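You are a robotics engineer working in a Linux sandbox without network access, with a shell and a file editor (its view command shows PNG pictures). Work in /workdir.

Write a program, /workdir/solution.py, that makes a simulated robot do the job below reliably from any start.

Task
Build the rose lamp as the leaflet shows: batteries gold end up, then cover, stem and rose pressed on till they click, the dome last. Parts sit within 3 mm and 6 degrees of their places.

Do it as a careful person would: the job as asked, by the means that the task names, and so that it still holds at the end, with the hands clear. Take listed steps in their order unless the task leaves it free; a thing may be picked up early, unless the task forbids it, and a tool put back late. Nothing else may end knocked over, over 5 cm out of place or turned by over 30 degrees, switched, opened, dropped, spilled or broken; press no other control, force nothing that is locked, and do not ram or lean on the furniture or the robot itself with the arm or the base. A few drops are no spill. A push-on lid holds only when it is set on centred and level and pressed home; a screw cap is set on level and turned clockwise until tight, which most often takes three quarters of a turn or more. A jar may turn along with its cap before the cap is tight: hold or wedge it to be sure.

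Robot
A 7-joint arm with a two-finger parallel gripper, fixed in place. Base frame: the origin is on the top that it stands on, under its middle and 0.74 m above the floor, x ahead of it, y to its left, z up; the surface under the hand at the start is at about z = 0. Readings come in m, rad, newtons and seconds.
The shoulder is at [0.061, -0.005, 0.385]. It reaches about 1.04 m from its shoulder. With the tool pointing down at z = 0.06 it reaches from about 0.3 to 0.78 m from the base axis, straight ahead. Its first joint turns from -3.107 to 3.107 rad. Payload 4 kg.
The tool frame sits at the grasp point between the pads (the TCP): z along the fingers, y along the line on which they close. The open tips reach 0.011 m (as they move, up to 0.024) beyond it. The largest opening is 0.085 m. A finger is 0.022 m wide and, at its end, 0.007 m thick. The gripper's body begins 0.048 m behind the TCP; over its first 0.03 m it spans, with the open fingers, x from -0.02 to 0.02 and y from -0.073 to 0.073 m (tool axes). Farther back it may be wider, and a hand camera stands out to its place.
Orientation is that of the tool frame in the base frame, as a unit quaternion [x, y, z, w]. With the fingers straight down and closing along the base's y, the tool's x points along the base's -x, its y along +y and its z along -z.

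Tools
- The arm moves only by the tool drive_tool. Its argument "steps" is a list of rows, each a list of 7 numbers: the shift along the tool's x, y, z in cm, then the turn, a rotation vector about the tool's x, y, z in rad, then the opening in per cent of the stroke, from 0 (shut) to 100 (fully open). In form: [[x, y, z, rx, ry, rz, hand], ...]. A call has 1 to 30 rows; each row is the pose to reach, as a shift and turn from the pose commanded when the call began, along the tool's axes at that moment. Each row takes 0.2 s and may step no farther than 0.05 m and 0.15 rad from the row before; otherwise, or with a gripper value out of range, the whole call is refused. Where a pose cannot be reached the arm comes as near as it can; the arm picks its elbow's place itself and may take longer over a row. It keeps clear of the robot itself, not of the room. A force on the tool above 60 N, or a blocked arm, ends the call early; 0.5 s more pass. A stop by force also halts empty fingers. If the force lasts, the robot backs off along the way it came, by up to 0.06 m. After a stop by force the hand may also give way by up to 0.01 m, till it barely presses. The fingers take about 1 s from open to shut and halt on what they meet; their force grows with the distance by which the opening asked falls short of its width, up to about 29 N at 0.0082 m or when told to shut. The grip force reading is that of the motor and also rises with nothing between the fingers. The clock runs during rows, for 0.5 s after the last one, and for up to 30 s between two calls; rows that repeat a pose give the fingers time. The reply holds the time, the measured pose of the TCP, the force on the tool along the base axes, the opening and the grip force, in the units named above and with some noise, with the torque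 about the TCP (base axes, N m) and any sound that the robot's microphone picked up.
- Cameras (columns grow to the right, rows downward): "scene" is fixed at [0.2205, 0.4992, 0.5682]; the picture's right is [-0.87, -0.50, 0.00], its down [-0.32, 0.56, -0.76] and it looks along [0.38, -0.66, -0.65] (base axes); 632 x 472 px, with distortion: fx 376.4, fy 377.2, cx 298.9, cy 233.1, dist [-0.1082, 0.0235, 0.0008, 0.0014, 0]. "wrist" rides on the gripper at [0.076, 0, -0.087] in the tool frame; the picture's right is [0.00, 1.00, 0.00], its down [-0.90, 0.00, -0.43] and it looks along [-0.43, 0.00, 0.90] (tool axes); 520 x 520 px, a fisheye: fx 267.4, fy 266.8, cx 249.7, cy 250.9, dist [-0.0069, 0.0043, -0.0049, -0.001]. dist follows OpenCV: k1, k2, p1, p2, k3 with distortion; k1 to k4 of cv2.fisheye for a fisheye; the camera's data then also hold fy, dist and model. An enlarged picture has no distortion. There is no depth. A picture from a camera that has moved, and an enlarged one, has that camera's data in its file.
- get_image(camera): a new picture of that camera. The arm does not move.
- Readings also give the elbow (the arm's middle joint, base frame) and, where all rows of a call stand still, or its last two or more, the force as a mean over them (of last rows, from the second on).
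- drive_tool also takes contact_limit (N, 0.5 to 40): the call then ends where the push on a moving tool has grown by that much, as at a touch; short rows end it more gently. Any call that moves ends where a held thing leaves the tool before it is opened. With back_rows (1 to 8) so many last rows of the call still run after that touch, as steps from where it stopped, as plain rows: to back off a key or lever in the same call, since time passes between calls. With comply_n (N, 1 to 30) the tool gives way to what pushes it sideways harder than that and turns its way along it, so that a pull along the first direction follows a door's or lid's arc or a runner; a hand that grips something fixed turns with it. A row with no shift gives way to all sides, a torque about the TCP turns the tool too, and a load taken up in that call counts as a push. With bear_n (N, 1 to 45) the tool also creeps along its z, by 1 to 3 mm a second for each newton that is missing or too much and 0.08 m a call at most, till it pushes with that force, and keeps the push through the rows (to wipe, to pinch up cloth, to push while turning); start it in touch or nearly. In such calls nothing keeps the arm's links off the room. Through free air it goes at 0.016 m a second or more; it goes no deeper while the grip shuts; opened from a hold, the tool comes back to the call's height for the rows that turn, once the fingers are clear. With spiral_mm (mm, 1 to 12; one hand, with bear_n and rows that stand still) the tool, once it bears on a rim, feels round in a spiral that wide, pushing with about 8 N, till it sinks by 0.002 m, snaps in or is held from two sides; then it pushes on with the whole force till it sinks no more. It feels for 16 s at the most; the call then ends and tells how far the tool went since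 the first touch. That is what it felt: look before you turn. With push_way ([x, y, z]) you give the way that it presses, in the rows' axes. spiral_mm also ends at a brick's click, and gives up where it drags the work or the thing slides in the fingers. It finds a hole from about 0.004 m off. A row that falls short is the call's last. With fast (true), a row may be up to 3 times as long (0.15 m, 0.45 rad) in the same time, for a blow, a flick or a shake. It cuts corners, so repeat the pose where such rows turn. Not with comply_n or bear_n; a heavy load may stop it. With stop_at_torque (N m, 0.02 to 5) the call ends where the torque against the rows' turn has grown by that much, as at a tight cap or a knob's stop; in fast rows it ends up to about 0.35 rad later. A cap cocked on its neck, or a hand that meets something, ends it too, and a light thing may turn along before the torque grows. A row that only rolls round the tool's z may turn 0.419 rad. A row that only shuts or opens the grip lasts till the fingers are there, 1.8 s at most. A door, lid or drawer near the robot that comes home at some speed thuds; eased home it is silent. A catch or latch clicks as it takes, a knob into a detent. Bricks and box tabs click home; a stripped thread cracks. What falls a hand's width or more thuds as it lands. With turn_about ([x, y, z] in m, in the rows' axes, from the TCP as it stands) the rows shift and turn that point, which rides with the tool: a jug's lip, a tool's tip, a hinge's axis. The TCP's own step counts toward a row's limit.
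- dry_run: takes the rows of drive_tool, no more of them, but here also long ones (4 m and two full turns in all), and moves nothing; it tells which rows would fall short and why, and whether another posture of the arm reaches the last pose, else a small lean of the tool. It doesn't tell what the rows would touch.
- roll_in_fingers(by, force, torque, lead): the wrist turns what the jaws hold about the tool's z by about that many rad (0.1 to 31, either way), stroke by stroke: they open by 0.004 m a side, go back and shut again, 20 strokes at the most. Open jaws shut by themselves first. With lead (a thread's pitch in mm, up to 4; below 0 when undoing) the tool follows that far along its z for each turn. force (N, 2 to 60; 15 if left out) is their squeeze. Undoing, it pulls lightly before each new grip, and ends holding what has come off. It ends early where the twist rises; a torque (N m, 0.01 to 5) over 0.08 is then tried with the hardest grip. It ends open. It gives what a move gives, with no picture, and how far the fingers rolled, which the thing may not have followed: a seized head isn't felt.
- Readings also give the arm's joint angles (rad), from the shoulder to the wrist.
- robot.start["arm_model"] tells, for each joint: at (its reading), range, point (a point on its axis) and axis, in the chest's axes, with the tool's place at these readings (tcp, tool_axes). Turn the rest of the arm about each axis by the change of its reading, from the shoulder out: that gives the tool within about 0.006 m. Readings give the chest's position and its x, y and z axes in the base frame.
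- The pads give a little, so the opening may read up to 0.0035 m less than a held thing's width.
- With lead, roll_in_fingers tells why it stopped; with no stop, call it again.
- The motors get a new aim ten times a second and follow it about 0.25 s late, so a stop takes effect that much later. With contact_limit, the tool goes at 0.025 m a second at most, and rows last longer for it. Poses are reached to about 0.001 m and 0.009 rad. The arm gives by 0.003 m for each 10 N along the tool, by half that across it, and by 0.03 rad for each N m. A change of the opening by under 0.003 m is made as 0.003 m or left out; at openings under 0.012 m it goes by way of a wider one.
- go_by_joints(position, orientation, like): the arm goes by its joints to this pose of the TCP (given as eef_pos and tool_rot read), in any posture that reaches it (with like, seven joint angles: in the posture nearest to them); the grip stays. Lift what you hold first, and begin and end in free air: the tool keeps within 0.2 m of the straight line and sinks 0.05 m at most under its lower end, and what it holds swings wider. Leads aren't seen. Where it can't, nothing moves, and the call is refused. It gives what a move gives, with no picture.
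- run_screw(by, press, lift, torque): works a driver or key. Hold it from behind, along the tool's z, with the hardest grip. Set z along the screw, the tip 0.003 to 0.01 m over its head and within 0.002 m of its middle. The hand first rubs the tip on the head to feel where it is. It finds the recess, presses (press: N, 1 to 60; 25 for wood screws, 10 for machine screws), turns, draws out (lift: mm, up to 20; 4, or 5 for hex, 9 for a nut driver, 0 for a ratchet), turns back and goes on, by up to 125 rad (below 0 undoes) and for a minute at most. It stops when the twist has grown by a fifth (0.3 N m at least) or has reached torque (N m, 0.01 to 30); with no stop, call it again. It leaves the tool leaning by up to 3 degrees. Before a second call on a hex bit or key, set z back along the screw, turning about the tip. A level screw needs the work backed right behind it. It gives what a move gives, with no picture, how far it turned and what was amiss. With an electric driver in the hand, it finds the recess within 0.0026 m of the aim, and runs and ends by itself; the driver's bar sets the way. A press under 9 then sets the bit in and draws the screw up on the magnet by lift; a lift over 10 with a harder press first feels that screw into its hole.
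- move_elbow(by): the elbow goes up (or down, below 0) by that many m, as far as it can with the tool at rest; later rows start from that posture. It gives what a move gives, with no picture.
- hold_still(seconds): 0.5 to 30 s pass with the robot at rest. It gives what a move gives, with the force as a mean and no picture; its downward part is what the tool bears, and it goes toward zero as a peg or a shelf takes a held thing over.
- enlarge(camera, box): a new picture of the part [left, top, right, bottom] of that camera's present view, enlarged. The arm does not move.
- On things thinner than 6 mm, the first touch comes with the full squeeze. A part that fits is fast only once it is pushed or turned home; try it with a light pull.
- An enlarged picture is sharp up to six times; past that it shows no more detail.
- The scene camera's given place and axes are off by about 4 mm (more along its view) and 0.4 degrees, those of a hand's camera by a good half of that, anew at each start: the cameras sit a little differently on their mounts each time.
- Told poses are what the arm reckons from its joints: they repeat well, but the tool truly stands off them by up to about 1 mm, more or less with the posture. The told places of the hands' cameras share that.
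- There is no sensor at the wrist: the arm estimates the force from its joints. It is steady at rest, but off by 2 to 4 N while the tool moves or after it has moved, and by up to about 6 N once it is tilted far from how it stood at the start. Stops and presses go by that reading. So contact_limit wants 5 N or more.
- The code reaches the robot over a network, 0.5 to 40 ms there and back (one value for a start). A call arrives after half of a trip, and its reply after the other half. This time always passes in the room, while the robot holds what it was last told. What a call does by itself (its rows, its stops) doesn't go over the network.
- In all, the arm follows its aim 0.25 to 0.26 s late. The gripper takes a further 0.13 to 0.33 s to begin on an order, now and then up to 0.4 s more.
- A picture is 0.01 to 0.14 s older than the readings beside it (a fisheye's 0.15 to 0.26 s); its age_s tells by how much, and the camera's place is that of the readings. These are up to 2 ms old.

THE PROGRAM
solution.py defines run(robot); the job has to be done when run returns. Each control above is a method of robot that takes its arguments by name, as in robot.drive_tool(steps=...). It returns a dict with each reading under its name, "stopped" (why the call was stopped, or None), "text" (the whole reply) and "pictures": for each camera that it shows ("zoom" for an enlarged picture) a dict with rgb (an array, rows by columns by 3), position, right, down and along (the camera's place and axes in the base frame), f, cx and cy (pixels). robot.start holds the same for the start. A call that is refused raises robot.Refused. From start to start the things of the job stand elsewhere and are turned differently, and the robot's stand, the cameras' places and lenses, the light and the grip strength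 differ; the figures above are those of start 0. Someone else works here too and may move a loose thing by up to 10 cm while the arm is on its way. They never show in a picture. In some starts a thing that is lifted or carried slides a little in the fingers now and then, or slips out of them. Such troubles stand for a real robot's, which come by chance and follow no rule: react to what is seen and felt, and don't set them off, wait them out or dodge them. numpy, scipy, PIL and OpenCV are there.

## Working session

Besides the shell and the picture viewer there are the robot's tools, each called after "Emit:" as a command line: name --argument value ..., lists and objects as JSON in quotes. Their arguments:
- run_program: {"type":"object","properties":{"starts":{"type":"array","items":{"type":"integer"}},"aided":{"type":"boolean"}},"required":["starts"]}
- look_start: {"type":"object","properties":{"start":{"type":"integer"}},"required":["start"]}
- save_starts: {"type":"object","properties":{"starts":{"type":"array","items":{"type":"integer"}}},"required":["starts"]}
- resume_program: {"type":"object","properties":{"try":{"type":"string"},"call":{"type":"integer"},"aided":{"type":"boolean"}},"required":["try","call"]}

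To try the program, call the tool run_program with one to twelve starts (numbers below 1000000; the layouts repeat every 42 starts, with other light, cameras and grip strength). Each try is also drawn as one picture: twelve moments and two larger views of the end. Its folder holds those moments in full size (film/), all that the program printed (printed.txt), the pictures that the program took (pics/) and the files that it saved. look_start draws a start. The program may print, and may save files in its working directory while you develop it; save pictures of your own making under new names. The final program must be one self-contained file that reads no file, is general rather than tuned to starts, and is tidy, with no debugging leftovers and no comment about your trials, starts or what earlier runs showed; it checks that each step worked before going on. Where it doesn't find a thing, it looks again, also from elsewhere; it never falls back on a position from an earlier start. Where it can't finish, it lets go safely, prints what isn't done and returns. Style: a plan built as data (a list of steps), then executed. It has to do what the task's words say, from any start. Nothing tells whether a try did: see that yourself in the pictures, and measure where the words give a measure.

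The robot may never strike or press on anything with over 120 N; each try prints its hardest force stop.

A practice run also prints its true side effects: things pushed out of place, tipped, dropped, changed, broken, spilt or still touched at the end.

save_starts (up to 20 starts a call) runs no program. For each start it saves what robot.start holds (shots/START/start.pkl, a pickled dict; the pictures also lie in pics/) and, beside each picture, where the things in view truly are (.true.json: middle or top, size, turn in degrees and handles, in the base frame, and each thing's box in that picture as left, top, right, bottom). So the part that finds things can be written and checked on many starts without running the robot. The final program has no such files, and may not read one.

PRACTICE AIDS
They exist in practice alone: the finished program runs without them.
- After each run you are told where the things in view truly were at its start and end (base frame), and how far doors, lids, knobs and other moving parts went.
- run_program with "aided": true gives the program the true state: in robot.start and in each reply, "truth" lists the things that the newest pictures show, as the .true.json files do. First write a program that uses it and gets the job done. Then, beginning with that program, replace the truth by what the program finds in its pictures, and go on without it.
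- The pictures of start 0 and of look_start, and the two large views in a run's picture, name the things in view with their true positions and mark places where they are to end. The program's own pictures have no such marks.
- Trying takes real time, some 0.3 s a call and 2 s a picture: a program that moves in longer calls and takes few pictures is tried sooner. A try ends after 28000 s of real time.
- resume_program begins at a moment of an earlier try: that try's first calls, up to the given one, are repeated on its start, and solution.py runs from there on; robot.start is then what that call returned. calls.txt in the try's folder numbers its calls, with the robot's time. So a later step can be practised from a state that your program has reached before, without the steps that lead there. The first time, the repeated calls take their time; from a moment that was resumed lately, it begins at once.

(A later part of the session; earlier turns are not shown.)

```bash
cd /workdir; cat src/f_find.py src/g_room.py
```

```text
# ---------------------------------------------------------------- finding things

CELL = 0.005
GRID = np.stack(np.meshgrid(np.arange(-0.2, 1.15, CELL), np.arange(-1.0, 1.0, CELL), [0.0]), -1)[:, :, 0]


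def map_of(views, colour, height=0.0):
    """A colour as seen from straight above, for what lies at this height."""
    total, count = np.zeros((2, *GRID.shape[:2]), np.float32)
    for view in views:
        pixels = view.pixels(GRID + height * UP)
        seen = view.shows(pixels) * sample(view.clear().astype(np.float32), pixels)
        total += seen * sample(view.colour(colour), pixels)
        count += seen
    return total / np.maximum(count, 1)


def match_plate(image, fields, yaws):
    """Where a pattern of rectangles (weight, x from, x to, y from, y to) fits a map best, and how well."""
    reach = int(np.hypot(*np.abs(np.array(fields)[:, 1:].reshape(-1, 2, 2)).max(axis=(0, 2))) / CELL) + 1
    offsets = CELL * np.stack(np.meshgrid(*[np.arange(-reach, reach + 1)] * 2, [0]), -1)[:, :, 0]

    def best_at(yaw):
        x, y, _ = np.moveaxis(offsets @ rot_z(yaw), -1, 0)
        pattern = sum(w * soft(np.minimum(x - x0, x1 - x), CELL / 2) * soft(np.minimum(y - y0, y1 - y), CELL / 2)
                      for w, x0, x1, y0, y1 in fields)
        score = cv2.filter2D(image, -1, pattern / pattern.clip(0).sum(), borderType=cv2.BORDER_CONSTANT)
        cell = np.unravel_index(score.argmax(), score.shape)
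        return score[cell], yaw, cell

    _, yaw, _ = max(map(best_at, yaws))
    score, yaw, cell = max(map(best_at, yaw + rad(np.arange(-4, 5))))
    return Pose(GRID[cell], rot_z(yaw)), score


def find_board(views):
    x, y, _ = BOARD
    fields = [(2, -x, x, -y, y), (-1, -x - 0.03, x + 0.03, -y - 0.03, y + 0.03)]
    return match_plate(map_of(views, "board", BOARD_TOP), fields, rad(np.arange(0, 180, 6)))


def find_table(views):
    """The cells of the grid that belong to the table's top."""
    wood = cv2.morphologyEx((map_of(views, "table") > 0.5).astype(np.uint8), cv2.MORPH_CLOSE, np.ones((3, 3)))
    borders, _ = cv2.findContours(wood, cv2.RETR_EXTERNAL, cv2.CHAIN_APPROX_NONE)
    return cv2.fillPoly(np.zeros_like(wood), sorted(borders, key=cv2.contourArea)[-1:], 1)


def find_leaflet(views, table, board):
    """The middle of the leaflet's lower edge, with y pointing to its back. It stands at one end of the board."""
    within = np.zeros_like(table)
    if table.any():
        cv2.fillConvexPoly(within, cv2.convexHull(cv2.findNonZero(table)), 1)
    within = cv2.erode(within, np.ones((5, 5))) * (np.linalg.norm(GRID - board.p, axis=2) < 0.5)
    fields = [(2, -0.21, 0.21, 0, 0.04), (-1, -0.25, 0.25, -0.03, 0.04)]
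    under = np.all(np.abs(board.inv().at(GRID)[..., :2]) < BOARD[:2], axis=2)
    image = np.where(table | under, -1, within * map_of(views, "paper")).astype(np.float32)
    return match_plate(image / 2, fields, board.yaw + np.add.outer([0, np.pi], rad(np.arange(-18, 19, 6))).ravel())


class Search:
    """Looks for parts in some pictures, leaving out what the known things account for."""

    def __init__(self, room, views, known):
        self.room, self.views, self.known = room, views, list(known)
        self.masks = {}

    def free(self, view, colour):
        """The pixels in which a colour is not accounted for."""
        if (view, colour) not in self.masks:
            taken = np.zeros(view.rgb.shape[:2], np.uint8)
            for thing in self.known:
                if colour in thing.kind.colours and (thing.middle - view.pose.p) @ view.pose.axis > 0.03:
                    window, labels = thing.kind.shape.stamp(view, thing.pose, thing.floor)
                    width = 1 + 2 * int(1 + 0.002 * view.f[0] / np.linalg.norm(thing.middle - view.pose.p))
                    mine = (thing.kind.shape.colours == colour)[labels].astype(np.uint8)
                    taken[window] |= cv2.dilate(mine, np.ones((width, width), np.uint8))
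            self.masks[view, colour] = view.clear() & (taken == 0)
        return self.masks[view, colour]

    def agreement(self, thing, view):
        """How well the colours in a picture agree with a thing, from 0 to 1; None where it can't tell."""
        if not view.shows(view.pixels(thing.middle), 8):
            return None
        shape = thing.kind.shape
        window, labels = shape.stamp(view, thing.pose, thing.floor)
        both = either = shown = drawn = 0
        for colour in thing.kind.colours:
            mine = (shape.colours == colour)[labels]
            free = self.free(view, colour)[window] & ~shape.vague[labels]
            seen = view.colour(colour)[window] * free
            area, overlap = np.count_nonzero(mine & free), seen[mine].sum()
            both, either = both + overlap, either + area + seen.sum() - overlap
            shown, drawn = shown + area, drawn + np.count_nonzero(mine)
        return both / either if shown > max(10, 0.4 * drawn) else None

    def likeness(self, thing):
        """The agreement over all pictures, leaving out the worst few: there it may be hidden."""
        scores = sorted(s for s in (self.agreement(thing, view) for view in self.views) if s is not None)
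        scores = scores[len(scores) // 3:]
        return sum(scores) / max(len(scores), min(2, len(self.views)))

    def blobs(self, view, kind):
        """The middles of the patches in a picture that have the colour and about the size of a kind."""
        colour = kind.colours[0]
        mask = ((view.colour(colour) > 0.4) & self.free(view, colour)).astype(np.uint8)
        _, _, stats, centres = cv2.connectedComponentsWithStats(mask)
        spots = view.ground(centres[1:], kind.middle / 1000)
        size = np.sqrt(stats[1:, cv2.CC_STAT_AREA]) * np.linalg.norm(spots - view.pose.p, axis=1) / view.f[0]
        return centres[1:][(size > max(0.005, 0.6e-3 * kind.bulk[-1][0])) & (size < 0.11) & (stats[1:, -1] > 12)]

    def guesses(self, name, view, pixel):
        """For each way that a part may rest under a pixel: the part, turned in the ways that differ."""
        kind = KIT[name]
        for floor in (0.0, BOARD_TOP, FELT, DECK):
            sunk = [Rest(0, -kind.sockets[floor])] if floor in kind.sockets else []
            for tilt, foot, turn, _ in kind.rests + sunk:
                R = rot_y(rad(tilt)) @ rot_z(rad(turn))
                spot = view.ground(pixel, floor + (foot + kind.middle * R[2, 2]) / 1000)
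                if self.room.may_rest(spot, floor):
                    yaws = np.arange(0, 360, 30) if tilt % 180 else np.arange(0, 180, 22.5) if name == "leaf" else [0]
                    turned = [rot_z(yaw) @ R for yaw in rad(yaws)]
                    yield [Thing(name, Pose(spot - R[:, 2] * kind.middle / 1000, R), floor) for R in turned]

    def polish(self, thing, propped=False):
        """Shifts and turns a guess for as long as it gets more likely; one that may be propped is also tilted."""
        best = self.likeness(thing)
        turns = thing.name == "leaf" or abs(thing.pose.axis[2]) < 0.95
        moves = np.diag([0.002, 0.002, 0.002, 0.16, 0.16, 0.16])[[True, True, propped, propped, propped, turns]]
        for scale, move, sign in product((1, 1, 0.5) * (1 + propped), moves, (1, -1)):
            step = Pose(scale * sign * move[:3], spin(scale * sign * move[3:]))
            for _ in range(4):
                about = Pose(thing.middle)
                other = Thing(thing.name, about @ step @ about.inv() @ thing.pose, thing.floor)
                score = self.likeness(other)
                if score <= best:
                    break
                best, thing = score, other
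        return best, thing

    def candidates(self, name, near=None, radius=0.03):
        """The likely places of a kind, best first, each with its likeness."""
        found, tried = [], set()
        for view in self.views:
            for pixel in self.blobs(view, KIT[name]):
                for turned in self.guesses(name, view, pixel):
                    spot = turned[0].middle
                    cell = (*np.round(spot / [0.004, 0.004, 0.001]), round(turned[0].pose.axis[2], 1))
                    if cell in tried or (near is not None and np.linalg.norm((spot - near)[:2]) > radius):
                        continue
                    score, k = max((self.agreement(thing, view) or 0, k) for k, thing in enumerate(turned))
                    if score > 0.15:
                        tried.add(cell)
                        found.append((self.likeness(turned[k]), turned[k]))
        chosen = []
        for score, thing in sorted(found, key=lambda pair: -pair[0]):
            if score > 0.12 and len(chosen) < 4 + 2 * KIT[name].count and not any(
                    np.all(np.abs(thing.middle - other.middle) < [0.01, 0.01, 0.001])
                    and abs(thing.pose.axis[2] - other.pose.axis[2]) < 0.2 for other in chosen):
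                chosen.append(thing)
        return sorted(map(self.polish, chosen), key=lambda pair: -pair[0])

    def accept(self, thing):
        self.known.append(thing)
        self.masks = {key: mask for key, mask in self.masks.items() if key[1] not in thing.kind.colours}


# ---------------------------------------------------------------- the room and the ways through it

# The table stands in a corner of the room, under a shelf. In the leaflet's axes:
CORNER = np.array([0.75, 0.18])
SHELF = np.array([0.0, -0.02, 0.7])  # its lower front edge


class Room:
    """What is known to stand where."""

    def __init__(self, chain):
        self.chain = chain
        self.board = self.leaflet = self.table = None
        self.things = []
        self.held = self.grasp = None
        self.slots = []  # the poses on the board in which leaves have stood
        self.dead_ends = []  # places that the wrist did not get to
        self.drags = []  # the shifts by which parts were drawn along

    @property
    def base(self):
        return next((thing for thing in self.things if thing.name == "base"), None)

    def loose(self, name):
        return [thing for thing in self.things if thing.name == name and thing.seat is None]

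    def fitted(self):
        return [thing for thing in self.things if thing.seat is not None]

    def missing(self, name):
        return KIT[name].count - sum(thing.name == name for thing in self.things)

    def set_base(self, pose):
        self.base.pose = pose
        for thing in self.fitted():
            thing.pose = pose @ thing.seat

    def fixtures(self):
        """The table; the robot's plate, mast and trunk; the board; the leaflet, the walls and the shelf."""
        trunk = Pose(self.chain.shoulder * [1, 1, 0])
        solids = [solid(ORIGIN, (-3, -3, -1), (3, 3, 0)), solid(ORIGIN, (-0.1, -0.14, 0), (0.13, 0.23, 0.11)),
                  solid(Pose([-0.05, 0.17, 0]), (-0.04, -0.04, 0), (0.04, 0.04, 2), True),
                  solid(trunk, (-0.07, -0.07, 0), (0.07, 0.07, 0.45), True),
                  solid(self.board, -BOARD, BOARD + BOARD_TOP * UP)]
        if self.leaflet:
            slope = self.leaflet @ Pose([0, 0, 0], spin([rad(55), 0, 0]))
            shelf = np.vstack([solid(self.leaflet @ Pose(SHELF, spin([turn, 0, 0])), (-3, 0, -3), (3, 3, 3))
                               for turn in rad([0, 45, 90])])[[0, 1, 4, 7]]
            solids += [solid(slope, (-0.235, -0.01, -0.3), (0.235, 0.335, 0.004)),
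                       solid(self.leaflet, (CORNER[0], -3, -1), (3, 3, 2)),
                       solid(self.leaflet, (-3, CORNER[1], -1), (3, 3, 2)), shelf]
        return solids

    def solids(self, *without):
        standing = [thing for thing in self.things if thing not in (self.held, *without)]
        return self.fixtures() + [s for thing in standing for s in thing.solids()]

    def screens(self, thing):
        """The solids that may hide a thing."""
        return self.solids(thing, *[other for other in self.things if other.name == "dome"])[4:]

    def load(self):
        """Points on what is held, in the tool's axes. A leaf may have slid on without showing it."""
        if self.held is None:
            return None
        points = self.held.points()
        return self.grasp.tool.inv().at(np.vstack([points, points - 0.01 * UP]) if self.held.name == "leaf" else points)

    def may_rest(self, spot, floor):
        """Whether there is something of this height under a spot."""
        if np.hypot(spot[0], spot[1]) > 1.05:
            return False
        if self.leaflet:
            x, y, _ = self.leaflet.inv().at(spot)
            if y > (0.002 if abs(x) < 0.23 else 0.19):
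                return False
        if floor in (FELT, DECK):
            away = np.linalg.norm((spot - self.base.pose.p)[:2]) if self.base else 1.0
            return away < 0.028 if floor == DECK else 0.024 < away < 0.055
        beyond = np.max(np.abs(self.board.inv().at(spot)[:2]) - BOARD[:2])
        return (beyond < 0) == (floor == BOARD_TOP)

    def on_table(self, spot):
        return self.table[np.linalg.norm((GRID - spot)[..., :2], axis=2) < 0.03].all()

    def arm_room(self, obstacles, tool):
        """The room to spare round the forearm. It is below 0 where the arm doesn't reach."""
        if self.chain.joints(tool) is None:
            return -1.0
        return np.min(obstacles.gap(self.chain.forearm(tool)) - np.linspace(0.08, 0.055, 9))

    def strain(self, obstacles, tool):
        """A cost for working from a pose where the forearm has little room, or which it did not get to before."""
        spare = self.arm_room(obstacles, tool)
        if spare < 0.01:
            return np.inf
        wrist = self.chain.forearm(tool)[-1]
        return 25 * max(0, 0.04 - spare) + 3 * sum(np.linalg.norm(wrist - end) < 0.08 for end in self.dead_ends)

    def clearance(self, obstacles, tool, opening, load=None):
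        """The room to spare round the hand and round a load, given as points in the tool's axes.
        It is below 0 where the forearm has no room."""
        if self.arm_room(obstacles, tool) < 0:
            return -1.0
        points, needs = hand_points(round(opening, 3))
        gap = np.min(obstacles.gap(tool.at(points)) - needs)
        return gap if load is None else min(gap, obstacles.gap(tool.at(load)).min())

    def leeway(self, path):
        """How far the elbow may stray along a path without coming near the shelf."""
        elbows = [self.chain.elbow(q) for q in map(self.chain.joints, path) if q is not None]
        gap = SHELF[1] - max((self.leaflet.inv().at(elbow)[1] for elbow in elbows), default=0)
        return np.clip(gap - 0.1, 0.025, 0.07)

    def ascent(self, pose, height, stride=0.02):
        """Poses that lead up to a height: drawn toward the arm's base where its reach runs out,
        and turned where its last joint does."""
        path = [pose]
        for step in line(pose, pose.raised(height - pose.p[2]), stride) if height > pose.p[2] else []:
            pose = pose.raised(step.p[2] - pose.p[2])
            while self.chain.stretch(pose) > 0.986:
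                pose = pose.moved(0.002 * level(self.chain.inward(pose.p)))
            roll, stop = self.chain.joints(pose)[6], self.chain.high[6] - 0.06
            pose = pose.turned(roll - np.clip(roll, -stop, stop))
            path.append(pose)
        return path

    def hop(self, start, end, opening, lowest):
        """Poses that lead up, across at the lowest height that is clear, and down again."""
        obstacles, load = Solids(self.solids()), self.load()
        for height in np.arange(max(lowest, min(start.p[2], end.p[2])), 0.4, 0.015):
            up, down = self.ascent(start, height), self.ascent(end, height)[::-1]
            across = self.chain.arc(up[-1], down[0])
            if across and all(self.clearance(obstacles, pose, opening, load) > 0.012
                              for pose in up[1:][-1:] + across[::-1]):
                return (up[1:] + up[-1:] if up[1:] else []) + across + down + down[1:][-1:]
        return None

    def route(self, start, end, opening, lowest=0.0):
        """A clear way in one hop or else in two, by a place nearer to the arm's base. None where there is none."""
        path = self.hop(start, end, opening, lowest)
        across = not path and self.chain.arc(start, end)
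        for pull, share, height in product((0.0, 0.08, 0.16, 0.24), (0.5, 0.2, 0.8), (0.22, 0.3)) if across else []:
            on_way = across[int(share * len(across))]
            via = on_way.raised(height - on_way.p[2]).moved(pull * level(self.chain.inward(on_way.p)))
            if self.chain.ease(via) > 0.1 and self.clearance(Solids(self.solids()), via, opening, self.load()) > 0.02:
                first = self.hop(start, via, opening, lowest)
                second = first and self.hop(via, end, opening, lowest)
                if second:
                    return first + second
        return path

    def viewpoints(self, point, distances, here, opening, sights=(), thing=None):
        """Tool poses from which the camera sees a point, the best first: near, and aslant, and from
        another side than the earlier sights, and not along a leaf's edge."""
        inward, now = self.chain.inward(point), self.chain.joints(here)
        obstacles, screens, load = Solids(self.solids()), Solids(self.screens(thing)), self.load()
        options = []
        leans = [(0, lean, 0) for lean in (0, 0.35, 0.7, -0.17, -0.35)] + list(product((-0.3, 0.3), (0, -0.25), [0]))
        for distance, lean, turn in product(distances, leans, np.arange(-2.4, 2.5, 0.4)):
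            R = rot_z(inward) @ spin(lean) @ aim(turn)
            tool = Pose(point - distance * R[:, 2], R)
            ease = self.chain.ease(tool)
            if ease > 0.15:
                eye = tool.at(CAMERA.p)
                sight = unit(point - eye)
                cost = (8 * distance + 0.5 * abs(lean[1]) + 2 * abs(lean[0]) + max(0, 0.5 - ease)
                        + 2 * max(0, 0.4 - angle_between(sight, -UP))
                        + 3 * sum(max(0, 0.75 - angle_between(sight, other)) for other in sights)
                        + (0 if now is None else 0.1 * np.abs(self.chain.joints(tool) - now).sum())
                        + 2 * screens.hide(eye, point[None] + 0.004 * UP)[0] + self.strain(obstacles, tool))
                if thing and thing.name == "leaf":
                    cost += 4 * max(0, 0.5 - abs(sight @ thing.pose.R[:, 0]))
                options.append((cost, len(options), tool))
        return (tool for cost, _, tool in sorted(options)
                if cost < np.inf and self.clearance(obstacles, tool, opening, load) > 0.015)

    def table_spots(self, apart):
        """Spots all over the table, as far as the arm reaches."""
        inside = cv2.distanceTransform(self.table, cv2.DIST_L2, 3) * CELL > 0.05
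        away = np.linalg.norm((GRID - self.chain.shoulder)[..., :2], axis=2)
        spots = spread(GRID[::4, ::4][(inside & (away > 0.3) & (away < 0.8))[::4, ::4]], apart)
        return sorted(spots, key=lambda spot: wrap(self.chain.inward(spot) + np.pi))

    def free_spots(self, thing):
        """Places on the bare table, easy to reach and with room round them, the handiest first."""
        inside = cv2.distanceTransform(self.table, cv2.DIST_L2, 3) * CELL
        spots, inside = GRID[::6, ::6].reshape(-1, 3), inside[::6, ::6].ravel()
        room = np.minimum(Solids(self.solids(thing)[1:]).gap(spots + 0.01 * UP), inside)
        if self.base and not self.base.views:  # it may have been moved
            room = np.minimum(room, np.linalg.norm(spots - self.base.pose.p, axis=1) - 0.13)
        cost = (4 * np.abs(np.linalg.norm((spots - self.chain.shoulder)[:, :2], axis=1) - 0.52)
                + np.linalg.norm(spots - thing.centre, axis=1) + 12 * np.maximum(0, 0.09 - room))
        return spread([spots[k] for k in np.argsort(cost) if room[k] > thing.radius + 0.015][:80], 0.08)[:4]
```

```bash
cd /workdir; cat src/h_plan.py src/i_scout.py
```

```text
# ---------------------------------------------------------------- choosing grasps

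Grasp = namedtuple("Grasp", "tool width cost")  # the tool's pose in the part's axes
Stance = namedtuple("Stance", "cost tool opening")  # the tool's pose in the room, and how far the fingers may open
Move = namedtuple("Move", "cost grasp stance end")  # with the stance that comes next, and the part's pose at the end
HOP = 0.04  # the hand comes down on a stance, and leaves it, from this height


@lru_cache(maxsize=None)
def grasps_of(name):
    """All the ways to hold a kind of part."""
    grasps = []
    for grip in KIT[name].grips:
        width, depth = grip.width / 1000, grip.depth / 1000
        if grip.turn is None:
            for share, aside, side in product((1, 0.5), (0, 0.005, -0.005), (1, -1)):
                R = np.column_stack([[0, side, 0], [0, 0, side], [1, 0, 0]])
                place = [share * depth - tip_reach(width), aside, width / 2]
                grasps.append(Grasp(Pose(place, R), width, 1.8 - 0.4 * share + 20 * abs(aside)))
            continue
        span, window = np.array(grip.span) / 1000, np.array(grip.window) / 1000
        for pitch in rad([pitch for pitch in range(-170, 181, 10) if grip.pitches[0] <= abs(pitch) <= grip.pitches[1]]):
            R = aim(0, pitch)
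            tip = span.mean() * UP + 0.009 * R[:, 2]
            rise, side = PAD * abs(np.sin(pitch)), np.sign(pitch)
            tip[2] = np.clip(tip[2], window[0] + rise, max(window[0] + rise, window[1] - rise))
            if abs(np.sin(pitch)) > 0.49:
                tip[0] = side * min(side * tip[0], depth - PAD * abs(np.cos(pitch)))
            x, _, z = ((np.linspace(*span, 40)[:, None] * UP - tip) @ R).T
            touch = np.mean((np.abs(x) < PAD) & (z < 0) & (z > -0.036)) * np.ptp(span)
            if touch > min(0.006, 1.5 * depth):
                tool = Pose([0, 0, 0], rot_z(rad(grip.turn))) @ Pose(tip - tip_reach(width) * R[:, 2], R)
                grasps.append(Grasp(tool, width, 0.002 / min(touch, 0.012) + 0.3 * max(0, 4.5 - grip.depth)))
    return grasps


@lru_cache(maxsize=None)
def turns_about_z(count):
    return np.array([rot_z(2 * np.pi * k / count) for k in range(count)])


class Planner:
    """Finds the grasp and the arm's stances to move one part from a pose to another.
    It may reckon without another part, and with some slack where the fingers could brush past things."""

    def __init__(self, room, thing, without=None, slack=0.0):
        self.room, self.thing, self.slack = room, thing, slack
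        self.obstacles = Solids(room.solids(thing, without))
        self.reachable, self.best = {}, {}

    def options(self, grasp, pose):
        """The tool poses within reach that have this grasp on the part, each with a cost, cheapest first."""
        if (grasp, pose) not in self.reachable:
            if self.thing.name == "leaf":
                turns = turns_about_z(2)
            else:
                count = 24 if abs(pose.axis[2]) > 0.9 else 72
                turns = rot_z(np.arctan2(pose.R[2, 1], pose.R[2, 0])) @ turns_about_z(count)
            turned = pose.R @ turns
            _, roll, down = (turned[:, 2] @ grasp.tool.R).T
            options = []
            for k in np.flatnonzero((np.abs(roll) < 0.3) & (down < 0.02)):
                tool = Pose(pose.p, turned[k]) @ grasp.tool
                ease = self.room.chain.ease(tool)
                if ease > 0.1:
                    lean = angle_between(tool.axis, -UP)
                    cost = lean ** 2 + 2 * abs(roll[k]) + 2 * max(0, 0.3 - ease) + 0.15 * max(0, 1 - ease)
                    options.append((cost, tool))
            self.reachable[grasp, pose] = sorted(options, key=lambda option: option[0])
        return self.reachable[grasp, pose]

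    def stance(self, grasp, pose):
        """The best of the options that keeps clear of all else, or None."""
        if (grasp, pose) not in self.best:
            best = None
            for cost, tool in self.options(grasp, pose):
                if best and cost >= best.cost:
                    break
                cost += self.room.strain(self.obstacles, tool.raised(HOP))
                if cost == np.inf or self.room.clearance(self.obstacles, tool, grasp.width) < -self.slack:
                    continue
                for spare, worry in ((0.016, 0.0), (0.007, 0.3)):
                    gap = min(self.room.clearance(self.obstacles, tool.raised(height), grasp.width + spare)
                              for height in (0.003, 0.02, HOP))
                    total = cost + worry + 1.5 * max(0, 1 - gap / 0.0045)
                    if gap > 0.001 - self.slack and (best is None or total < best.cost):
                        best = Stance(total, tool, grasp.width + spare)
                    if gap > 0.004:
                        break
            self.best[grasp, pose] = best
        return self.best[grasp, pose]

    def move(self, start, end, limit=np.inf):
        """The cheapest move between two poses of the part (from None: as it is held) that costs less than the limit."""
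        grasps, poses = (grasps_of(self.thing.name), [start, end]) if start else ([self.room.grasp], [end])
        bounds = [(grasp.cost + sum(self.options(grasp, pose)[0][0] for pose in poses), grasp)
                  for grasp in grasps if all(self.options(grasp, pose) for pose in poses)]
        best = None
        for bound, grasp in sorted(bounds, key=lambda pair: pair[0]):
            if bound < limit and all(self.stance(grasp, pose) for pose in poses):
                stances = [self.stance(grasp, pose) for pose in poses]
                cost = grasp.cost + sum(stance.cost for stance in stances)
                if cost < limit:
                    limit, best = cost, Move(cost, grasp, stances[0], end)
        return best

    def resting_poses(self):
        """Poses in which the part may be put down: on the free table or, for a leaf, back in the board."""
        room, thing = self.room, self.thing
        poses = [room.board @ slot for slot in room.slots if thing.name == "leaf"]
        others = [Solids(other.solids()) for other in room.things if other is not thing]
        poses = [pose for pose in poses if all(other.gap(pose.at(thing.points())).min() > 0.003 for other in others)]
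        for spot, (tilt, foot, turn, steady) in product(room.free_spots(thing), thing.kind.rests):
            for yaw in np.arange(steady * (12 if tilt % 180 else 1)) * np.pi / 6:
                R = rot_z(yaw) @ rot_y(rad(tilt)) @ rot_z(rad(turn))
                poses.append(Pose(spot + foot / 1000 * UP - R[:, 2] * [1, 1, 0] * thing.length / 2, R))
        return poses

    def next_move(self, seat):
        """Straight to the seat or, where there is none or that is too awkward, to a handy pose on the table."""
        start = None if self.thing is self.room.held else self.thing.pose
        if start and not any(self.stance(grasp, start) for grasp in grasps_of(self.thing.name)):
            return None
        best = seat and self.move(start, seat)
        limit = best.cost - 0.7 if best else np.inf
        if limit < 1.8:
            return best
        for rest in self.resting_poses():
            first = self.move(start, rest, limit)
            if first:
                second = seat and self.move(rest, seat, limit - first.cost)
                total = first.cost + (second.cost if second else 20 + 5 * angle_between(rest.axis, UP))
                if total < limit:
                    best, limit = first, total
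        return best

    def ways_out(self):
        """Level shifts that take the part out into the open without running it into anything, the best first."""
        room, thing = self.room, self.thing
        points = thing.pose.at(thing.points())
        flat = points * [1, 1, 0] + (thing.floor + 0.003) * UP
        under = flat.mean(axis=0, keepdims=True) - 0.004 * UP
        beside = Solids([s for s in room.solids(thing)[1:] if Solids([s]).gap(under)[0] > 0])
        least, ways = self.obstacles.gap(points).min() - 0.001, []
        for heading, length in product(np.arange(16) * np.pi / 8, (0.03, 0.06, 0.09)):
            shift = length * level(heading)
            free = all(self.obstacles.gap(points + share * shift).min() > least for share in np.linspace(0, 1, 10))
            if free and room.on_table(thing.centre + shift):
                rolls = np.linalg.norm(np.cross(thing.pose.axis, level(heading)))
                far = np.linalg.norm((thing.centre + shift - room.chain.shoulder)[:2])
                tried = sum(angle_between(shift, other) < 0.6 for other in room.drags)
                cost = (0.2 * length + 0.02 * rolls + 0.1 * abs(far - 0.52) + 0.03 * tried
                        - min(beside.gap(flat + shift).min(), 0.04))
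                ways.append((cost, len(ways), shift))
        return [shift for _, _, shift in sorted(ways)]

    def drag(self):
        """The two tool poses between which the shut fingertips, resting on the part, draw it out, or None."""
        room, thing = self.room, self.thing
        points = thing.pose.at(thing.points())
        top = points[np.linalg.norm((points - thing.middle)[:, :2], axis=1) < 0.013, 2].max()
        tools = []
        for lean, turn in product((0, 0.2, -0.2, 0.4, -0.4), np.arange(8) * np.pi / 4):
            R = rot_z(room.chain.inward(thing.middle)) @ rot_y(lean) @ aim(turn)
            tools.append(Pose(thing.middle * [1, 1, 0] + (top + PAD * abs(lean)) * UP - tip_reach(0) * R[:, 2], R))
        for shift, tool in product(self.ways_out(), tools):
            way = [tool.moved(share * shift + height * UP) for share in (0, 0.5, 1) for height in (0, HOP)]
            if all(room.chain.ease(pose) > 0.1 and room.clearance(self.obstacles, pose, 0.0) > 0 for pose in way):
                return tool, tool.moved(shift)
        return None


# ---------------------------------------------------------------- looking round

HIGH = 0.19  # at this height the empty hand passes over every part, wherever that stands
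NARROW = 0.016  # fingers that are open this far hide little
Fit = namedtuple("Fit", "score likeness pose floor")


class Scout:
    """Takes the hand through the room and keeps what is known of the room true."""

    def __init__(self, robot):
        self.arm = Arm(robot)
        self.eye = Eye(self.arm)
        self.room = Room(self.arm.chain)
        self.calibrated = False
        self.searches = 0  # how often the whole table was searched in vain

    def travel(self, goal, path=None):
        """Takes the tool to a pose by a clear way, and checks that it got there."""
        arm, room = self.arm, self.room
        path = path or room.route(arm.pose, goal, arm.opening)
        try:
            if path is None:
                raise Blocked("no clear way leads there")
            arm.sweep(path, room.leeway(path))
            if np.linalg.norm(arm.pose.p - goal.p) > 0.002:
                arm.go(goal)
            if np.linalg.norm(arm.pose.p - goal.p) > 0.005 or angle_between(arm.pose.R[0], goal.R[0]) > 0.05:
                raise Blocked("the arm did not get there")
        except Blocked:
            room.dead_ends.append(goal.at([0, 0, -arm.chain.hand]))
            raise

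    def rise(self, height):
        """Goes straight up by this much, as far as the forearm has room."""
        arm, room = self.arm, self.room
        obstacles = Solids(room.fixtures())
        least = min(0, room.arm_room(obstacles, arm.pose))
        path = room.ascent(arm.pose, arm.pose.p[2] + height, 0.01)[1:]
        arm.follow(list(takewhile(lambda pose: room.arm_room(obstacles, pose) >= least, path)))

    def visit(self, point, distances, sights=(), thing=None, lowest=0.0):
        """Goes to where the camera sees a point. Gives the line of sight, or None where there is no such place."""
        arm = self.arm
        for tool, _ in zip(self.room.viewpoints(point, distances, arm.pose, arm.opening, sights, thing), range(8)):
            path = self.room.route(arm.pose, tool, arm.opening, lowest)
            if path:
                self.travel(tool, path)
                return unit(point - tool.at(CAMERA.p))
        return None

    def masked(self, view):
        """A picture in which what is held counts as part of the hand, unless it is of glass."""
        room = self.room
        if room.held and room.held.name != "dome":
            room.held.pose = self.arm.pose @ room.grasp.tool.inv()
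            view.hand += room.held.solids()
        return view

    def overviews(self, spots):
        """Whole pictures from high over some spots."""
        views = []
        for spot in spots:
            if self.visit(spot * [1, 1, 0], (0.22, 0.27, 0.32), lowest=HIGH) is not None:
                views.append(self.masked(self.eye.whole()))
        return views

    def close_views(self, thing, point, radius, count=2):
        """Enlarged pictures of the place round a point, from different sides."""
        views, sights = [], []
        for k in range(count):
            distances = (0.19, 0.24) if k == 2 else (0.075, 0.1, 0.13, 0.17, 0.22, 0.3)
            far = np.linalg.norm((self.arm.pose.p - point)[:2]) > 0.15
            sight = self.visit(point, distances, sights, thing, HIGH * far)
            if sight is not None:
                sights.append(sight)
                views.append(self.masked(self.eye.zoom(point, radius)))
        return views

    def find_fixtures(self):
        """Finds the table, the board and the leaflet, keeping above the leaflet and below the shelf."""
        arm, room, chain = self.arm, self.room, self.arm.chain
        pictures = arm.robot.start["pictures"]
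        room.board, score = find_board([View(pictures["scene"]), self.eye.view(pictures["wrist"])])
        bearing = chain.inward(room.board.p if score > 0.5 else arm.pose.p) + np.pi
        arm.asked = NARROW
        views = []
        for reach, turns in ((0.5, (-0.25, 0.0, 0.25)), (0.38, (0.8, 0.4, -0.4, -0.8))):
            for turn in turns:
                spot = chain.shoulder * [1, 1, 0] + reach * level(bearing + turn) + 0.29 * UP
                station = Pose(spot, aim(chain.inward(spot) - 1.2 * np.sign(turn)))
                arm.sweep(chain.arc(arm.pose, station, arm.q) + [station], 0.04)
                views.append(self.eye.whole())
            room.table = find_table(views)
            room.board, score = find_board(views)
            leaflet, other = find_leaflet(views, room.table, room.board)
            if min(score, other) > 0.55:
                room.leaflet = leaflet
                self.place_board(views)
                return views
        self.searches += 1
        raise Trouble("the parts board and the leaflet are not to be seen")

    def place_board(self, views):
        """Corrects the board's pose by its outline, and looks for it anew where that doesn't fit."""
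        room, leeway = self.room, [0.005, 0.005, 1e-5, 1e-5, 1e-5, 0.03]
        blockers = [s for thing in room.things if thing is not room.held for s in thing.solids()]
        for again in (False, True):
            pose, score = find_board(views) if again else (room.board, 1.0)
            pose, share = fit_outline(BOARD_SHAPE, pose, views, leeway, blockers=blockers)
            if score > 0.55 and share > 0.4:
                room.board = pose if pose.R[0] @ room.board.R[0] > 0 else pose.turned(np.pi)
                return

    def search(self, views, thing=None):
        return Search(self.room, views, [other for other in self.room.things if other not in (thing, self.room.held)])

    def refit(self, thing, views, reach=0.005, mount=None, propped=False):
        """Corrects the pose of a resting thing by its outline. Gives the share of the outline that is seen.
        Its height and its tilt stay as they are, unless it may be propped on something."""
        turns = thing.name in ("base", "leaf") or abs(thing.pose.axis[2]) < 0.95
        yaw = (0.03 if thing.name == "base" else 0.15) if turns else 1e-4
        leeway = [0.004, 0.004, 0.004, 0.15, 0.15, yaw] if propped else [0.004, 0.004, 1e-5, 1e-4, 1e-4, yaw]
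        pose, share = fit_outline(thing.kind.shape, thing.pose, views, leeway, Pose(thing.centre), reach,
                                  self.room.screens(thing), mount)
        if thing.name == "base":
            self.room.set_base(pose)
        thing.pose = pose
        return share

    def locate(self, thing, views):
        """Gives a thing the pose, of those near its own, that suits the pictures best in colours and outline.
        Tells how well the colours agree."""
        search = self.search(views, thing)
        options = [search.polish(thing)] + search.candidates(thing.name, thing.middle, thing.radius + 0.03)
        options.sort(key=lambda pair: -pair[0])

        def try_out(pose, floor, propped=False):
            thing.pose, thing.floor = pose, floor
            share = self.refit(thing, views, 0.008 if thing.name == "base" else 0.005, propped=propped)
            likeness = search.likeness(thing)
            return Fit(likeness + share, likeness, thing.pose, floor)

        starts = [(other.pose, other.floor) for score, other in options[:5] if score >= 0.6 * options[0][0]]
        best = max((try_out(*start) for start in starts), key=lambda fit: fit.score)
        if thing.name not in ("base", "dome"):
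            rolls = (0.0, 0.5, -0.5) if thing.name == "leaf" and best.likeness < 0.85 else (0.0,)
            _, lifted = max((search.polish(Thing(thing.name, pose.turned(roll), floor), True)
                             for (pose, floor), roll in product(starts[:len(rolls)], rolls)), key=lambda pair: pair[0])
            free = max(try_out(best.pose, best.floor, True), try_out(lifted.pose, lifted.floor, True),
                       key=lambda fit: fit.score)
            ups = [fit.pose.R[2] if thing.name == "leaf" else fit.pose.axis for fit in (free, best)]
            least = 0.25 if thing.name == "rose" else 0.12  # uneven petals look like a slight tilt
            differs = angle_between(*ups) > least or abs((free.pose.p - best.pose.p)[2]) > 0.003
            if differs and free.score > best.score + 0.1:
                best = free
        thing.pose, thing.floor = best.pose, best.floor
        return best.likeness

    def turn_base(self, views):
        """Finds how the base is turned: by its empty wells and slots, which are darker than what lies
        beside them, and by what stands in the others."""
        room, search = self.room, Search(self.room, views, [])
        fitted = room.fitted()
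        covered = any(thing.name == "cover" for thing in fitted)
        shown = [thing for thing in fitted if thing.name == "leaf" or (thing.name == "battery" and not covered)]
        holes = [np.outer([1, 0.96, 1.04, 0.87, 1.13], slot) + FELT * UP for slot in SLOTS]
        if not covered:
            holes += [np.array([rot_z(rad(turn)) @ well for turn in (0, -8, 8, -60, 60)]) + DECK * UP for well in WELLS]
        holes = [hole for hole in holes
                 if all(np.linalg.norm((hole[0] - thing.seat.p)[:2]) > 0.005 for thing in fitted)]
        poses = [Pose(room.base.pose.p, rot_z(yaw)) for yaw in rad(np.arange(0, 360, 2))]
        scores = np.array([sum(search.likeness(Thing(thing.name, pose @ thing.seat)) for thing in shown)
                           for pose in poses])
        for view, hole in product(views, holes):
            points = np.array([pose.at(hole) for pose in poses])
            hidden = Solids(view.hand + room.screens(room.base)).hide(view.pose.p, points.reshape(-1, 3))
            light = np.log(sample(hues(view.rgb)[2], view.pixels(points)))
            darker = np.clip(light[:, 3:].min(axis=1) - light[:, :3].min(axis=1), 0, 0.7)
            scores = scores + darker * ~hidden.reshape(len(poses), -1).any(axis=1) / len(views)
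        room.set_base(poses[np.argmax(sum(np.roll(scores, k) for k in (-2, -1, 0, 1, 2)))])

    def turn_stem(self, stem, views):
        """Puts a lying stem the right way round: its light is paler and warmer in colour than its steel plug."""
        def ivory(view, end):
            steps = np.linspace(-1, 1, 9)[:, None]
            across = unit(np.cross(stem.pose.axis, end - view.pose.p))
            pixels = view.pixels((end + 0.003 * steps * stem.pose.axis)[:, None] + 0.002 * steps * across)
            red, blue, light = (sample(image, pixels) for image in hues(view.rgb))
            return np.median(np.log(light)) + 3 * np.median(red - blue)

        ends, screens = stem.pose.at([0.005 * UP, 0.039 * UP]), self.room.screens(stem)
        views = [view for view in views if not Solids(view.hand + screens).hide(view.pose.p, ends).any()] or views
        if sum(ivory(view, ends[0]) - ivory(view, ends[1]) for view in views) > 0:
            stem.pose = stem.pose @ Pose(stem.length * UP, rot_y(np.pi))

    def dome_poses(self, dome, views):
        """How a dome over its seat may stand, by where its knob is seen. Off centre, it rides up and leans outward."""
        search = Search(self.room, views, [])
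        guesses = [dome] + [other for _, other in search.candidates("dome", dome.middle, 0.05)]
        likeness, found = max((search.polish(guess, True) for guess in guesses), key=lambda pair: pair[0])
        foot = dome.pose.p + (found.middle - dome.middle) * [0.3, 0.3, 1]
        return [Pose(foot, swing(UP, unit(found.middle - foot)))] if likeness > 0.35 else []

    def measure(self, thing):
        """Looks closely at a thing and corrects its pose. One that isn't there is forgotten.
        The first pictures of the base, from all sides, also show how the camera sits on its mount."""
        mount = self.eye.mount if thing.name == "base" and not self.calibrated else None
        before, fresh = thing.pose, not thing.views
        count = 4 if thing.name == "base" else 2 + min(thing.misses, 2)
        for tries_left in (2, 1, 0):
            aimed = thing.centre
            thing.views = views = self.close_views(thing, aimed, thing.radius + 0.015, count)
            likeness = self.locate(thing, views) if views else 0.0
            if likeness < 0.25:
                break
            if np.linalg.norm(thing.centre - aimed) > 0.012:
                continue
            if mount is not None:
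                mount[:] = 0
                self.calibrated = self.refit(thing, views, 0.016, mount) > 0.5
                if tries_left and not self.calibrated:
                    continue
            if thing.name == "base":
                self.room.set_base(Pose(thing.pose.p, before.R))
                if fresh or mount is not None or np.linalg.norm(thing.pose.p - before.p) > 0.003:
                    self.turn_base(views)
            if self.refit(thing, views, mount=mount) < 0.12 or likeness < 0.35:
                break
            if thing.name == "stem" and abs(thing.pose.axis[2]) < 0.7:
                self.turn_stem(thing, views)
            return True
        self.room.things.remove(thing)
        return False

    def is_there(self, thing, view):
        """Whether a close picture shows a thing where it is thought to be, as far as it can tell."""
        search = self.search([view], thing)
        score, found = search.polish(thing)
        near = np.linalg.norm(found.middle - thing.middle) < 0.005
        return search.agreement(thing, view) is None or (score > 0.25 and near)

    def find_missing(self, views):
        """Adds the parts that the pictures show and the room lacks, and looks closely at the doubtful ones."""
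        room, search, doubtful = self.room, self.search(views), []
        for name in KIT:
            for score, thing in search.candidates(name) if room.missing(name) else []:
                apart = all(Solids(other.solids()).gap(thing.middle[None])[0] > 0.004
                            for other in room.things if other.seat is None and other is not room.held)
                if score > 0.28 and apart and room.missing(name):
                    room.things.append(thing)
                    search.accept(thing)
                    if score < 0.45 or name == "base" or len(views) == 1:
                        doubtful.append(thing)
        for thing in doubtful:
            self.measure(thing)

    def take_stock(self):
        """Checks that the board and every part are where they were, and looks for whatever isn't."""
        room = self.room
        views = [] if room.leaflet else self.find_fixtures()
        resting = [thing for thing in room.things if thing.seat is None and thing is not room.held]
        if resting:
            views = self.overviews(spread([room.board.p] + [thing.centre for thing in resting], 0.2))
            self.place_board(views)
        for thing in resting:
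            search = self.search(views, thing)
            if max((search.agreement(thing, view) or 0 for view in views), default=0) < 0.3:
                self.measure(thing)
        corners = room.board.at([[x * BOARD[0], y * BOARD[1], 0] for x, y in ((1, 1), (1, -1), (-1, -1), (-1, 1))])
        for spots in (corners, None, room.table_spots(0.25), None, room.table_spots(0.15)):
            if not any(map(room.missing, KIT)):
                break
            views = [*views, *self.overviews([] if spots is None else spots)][-16:]
            self.find_missing([self.eye.scene()] if spots is None else views)
        self.searches += any(map(room.missing, KIT))
```

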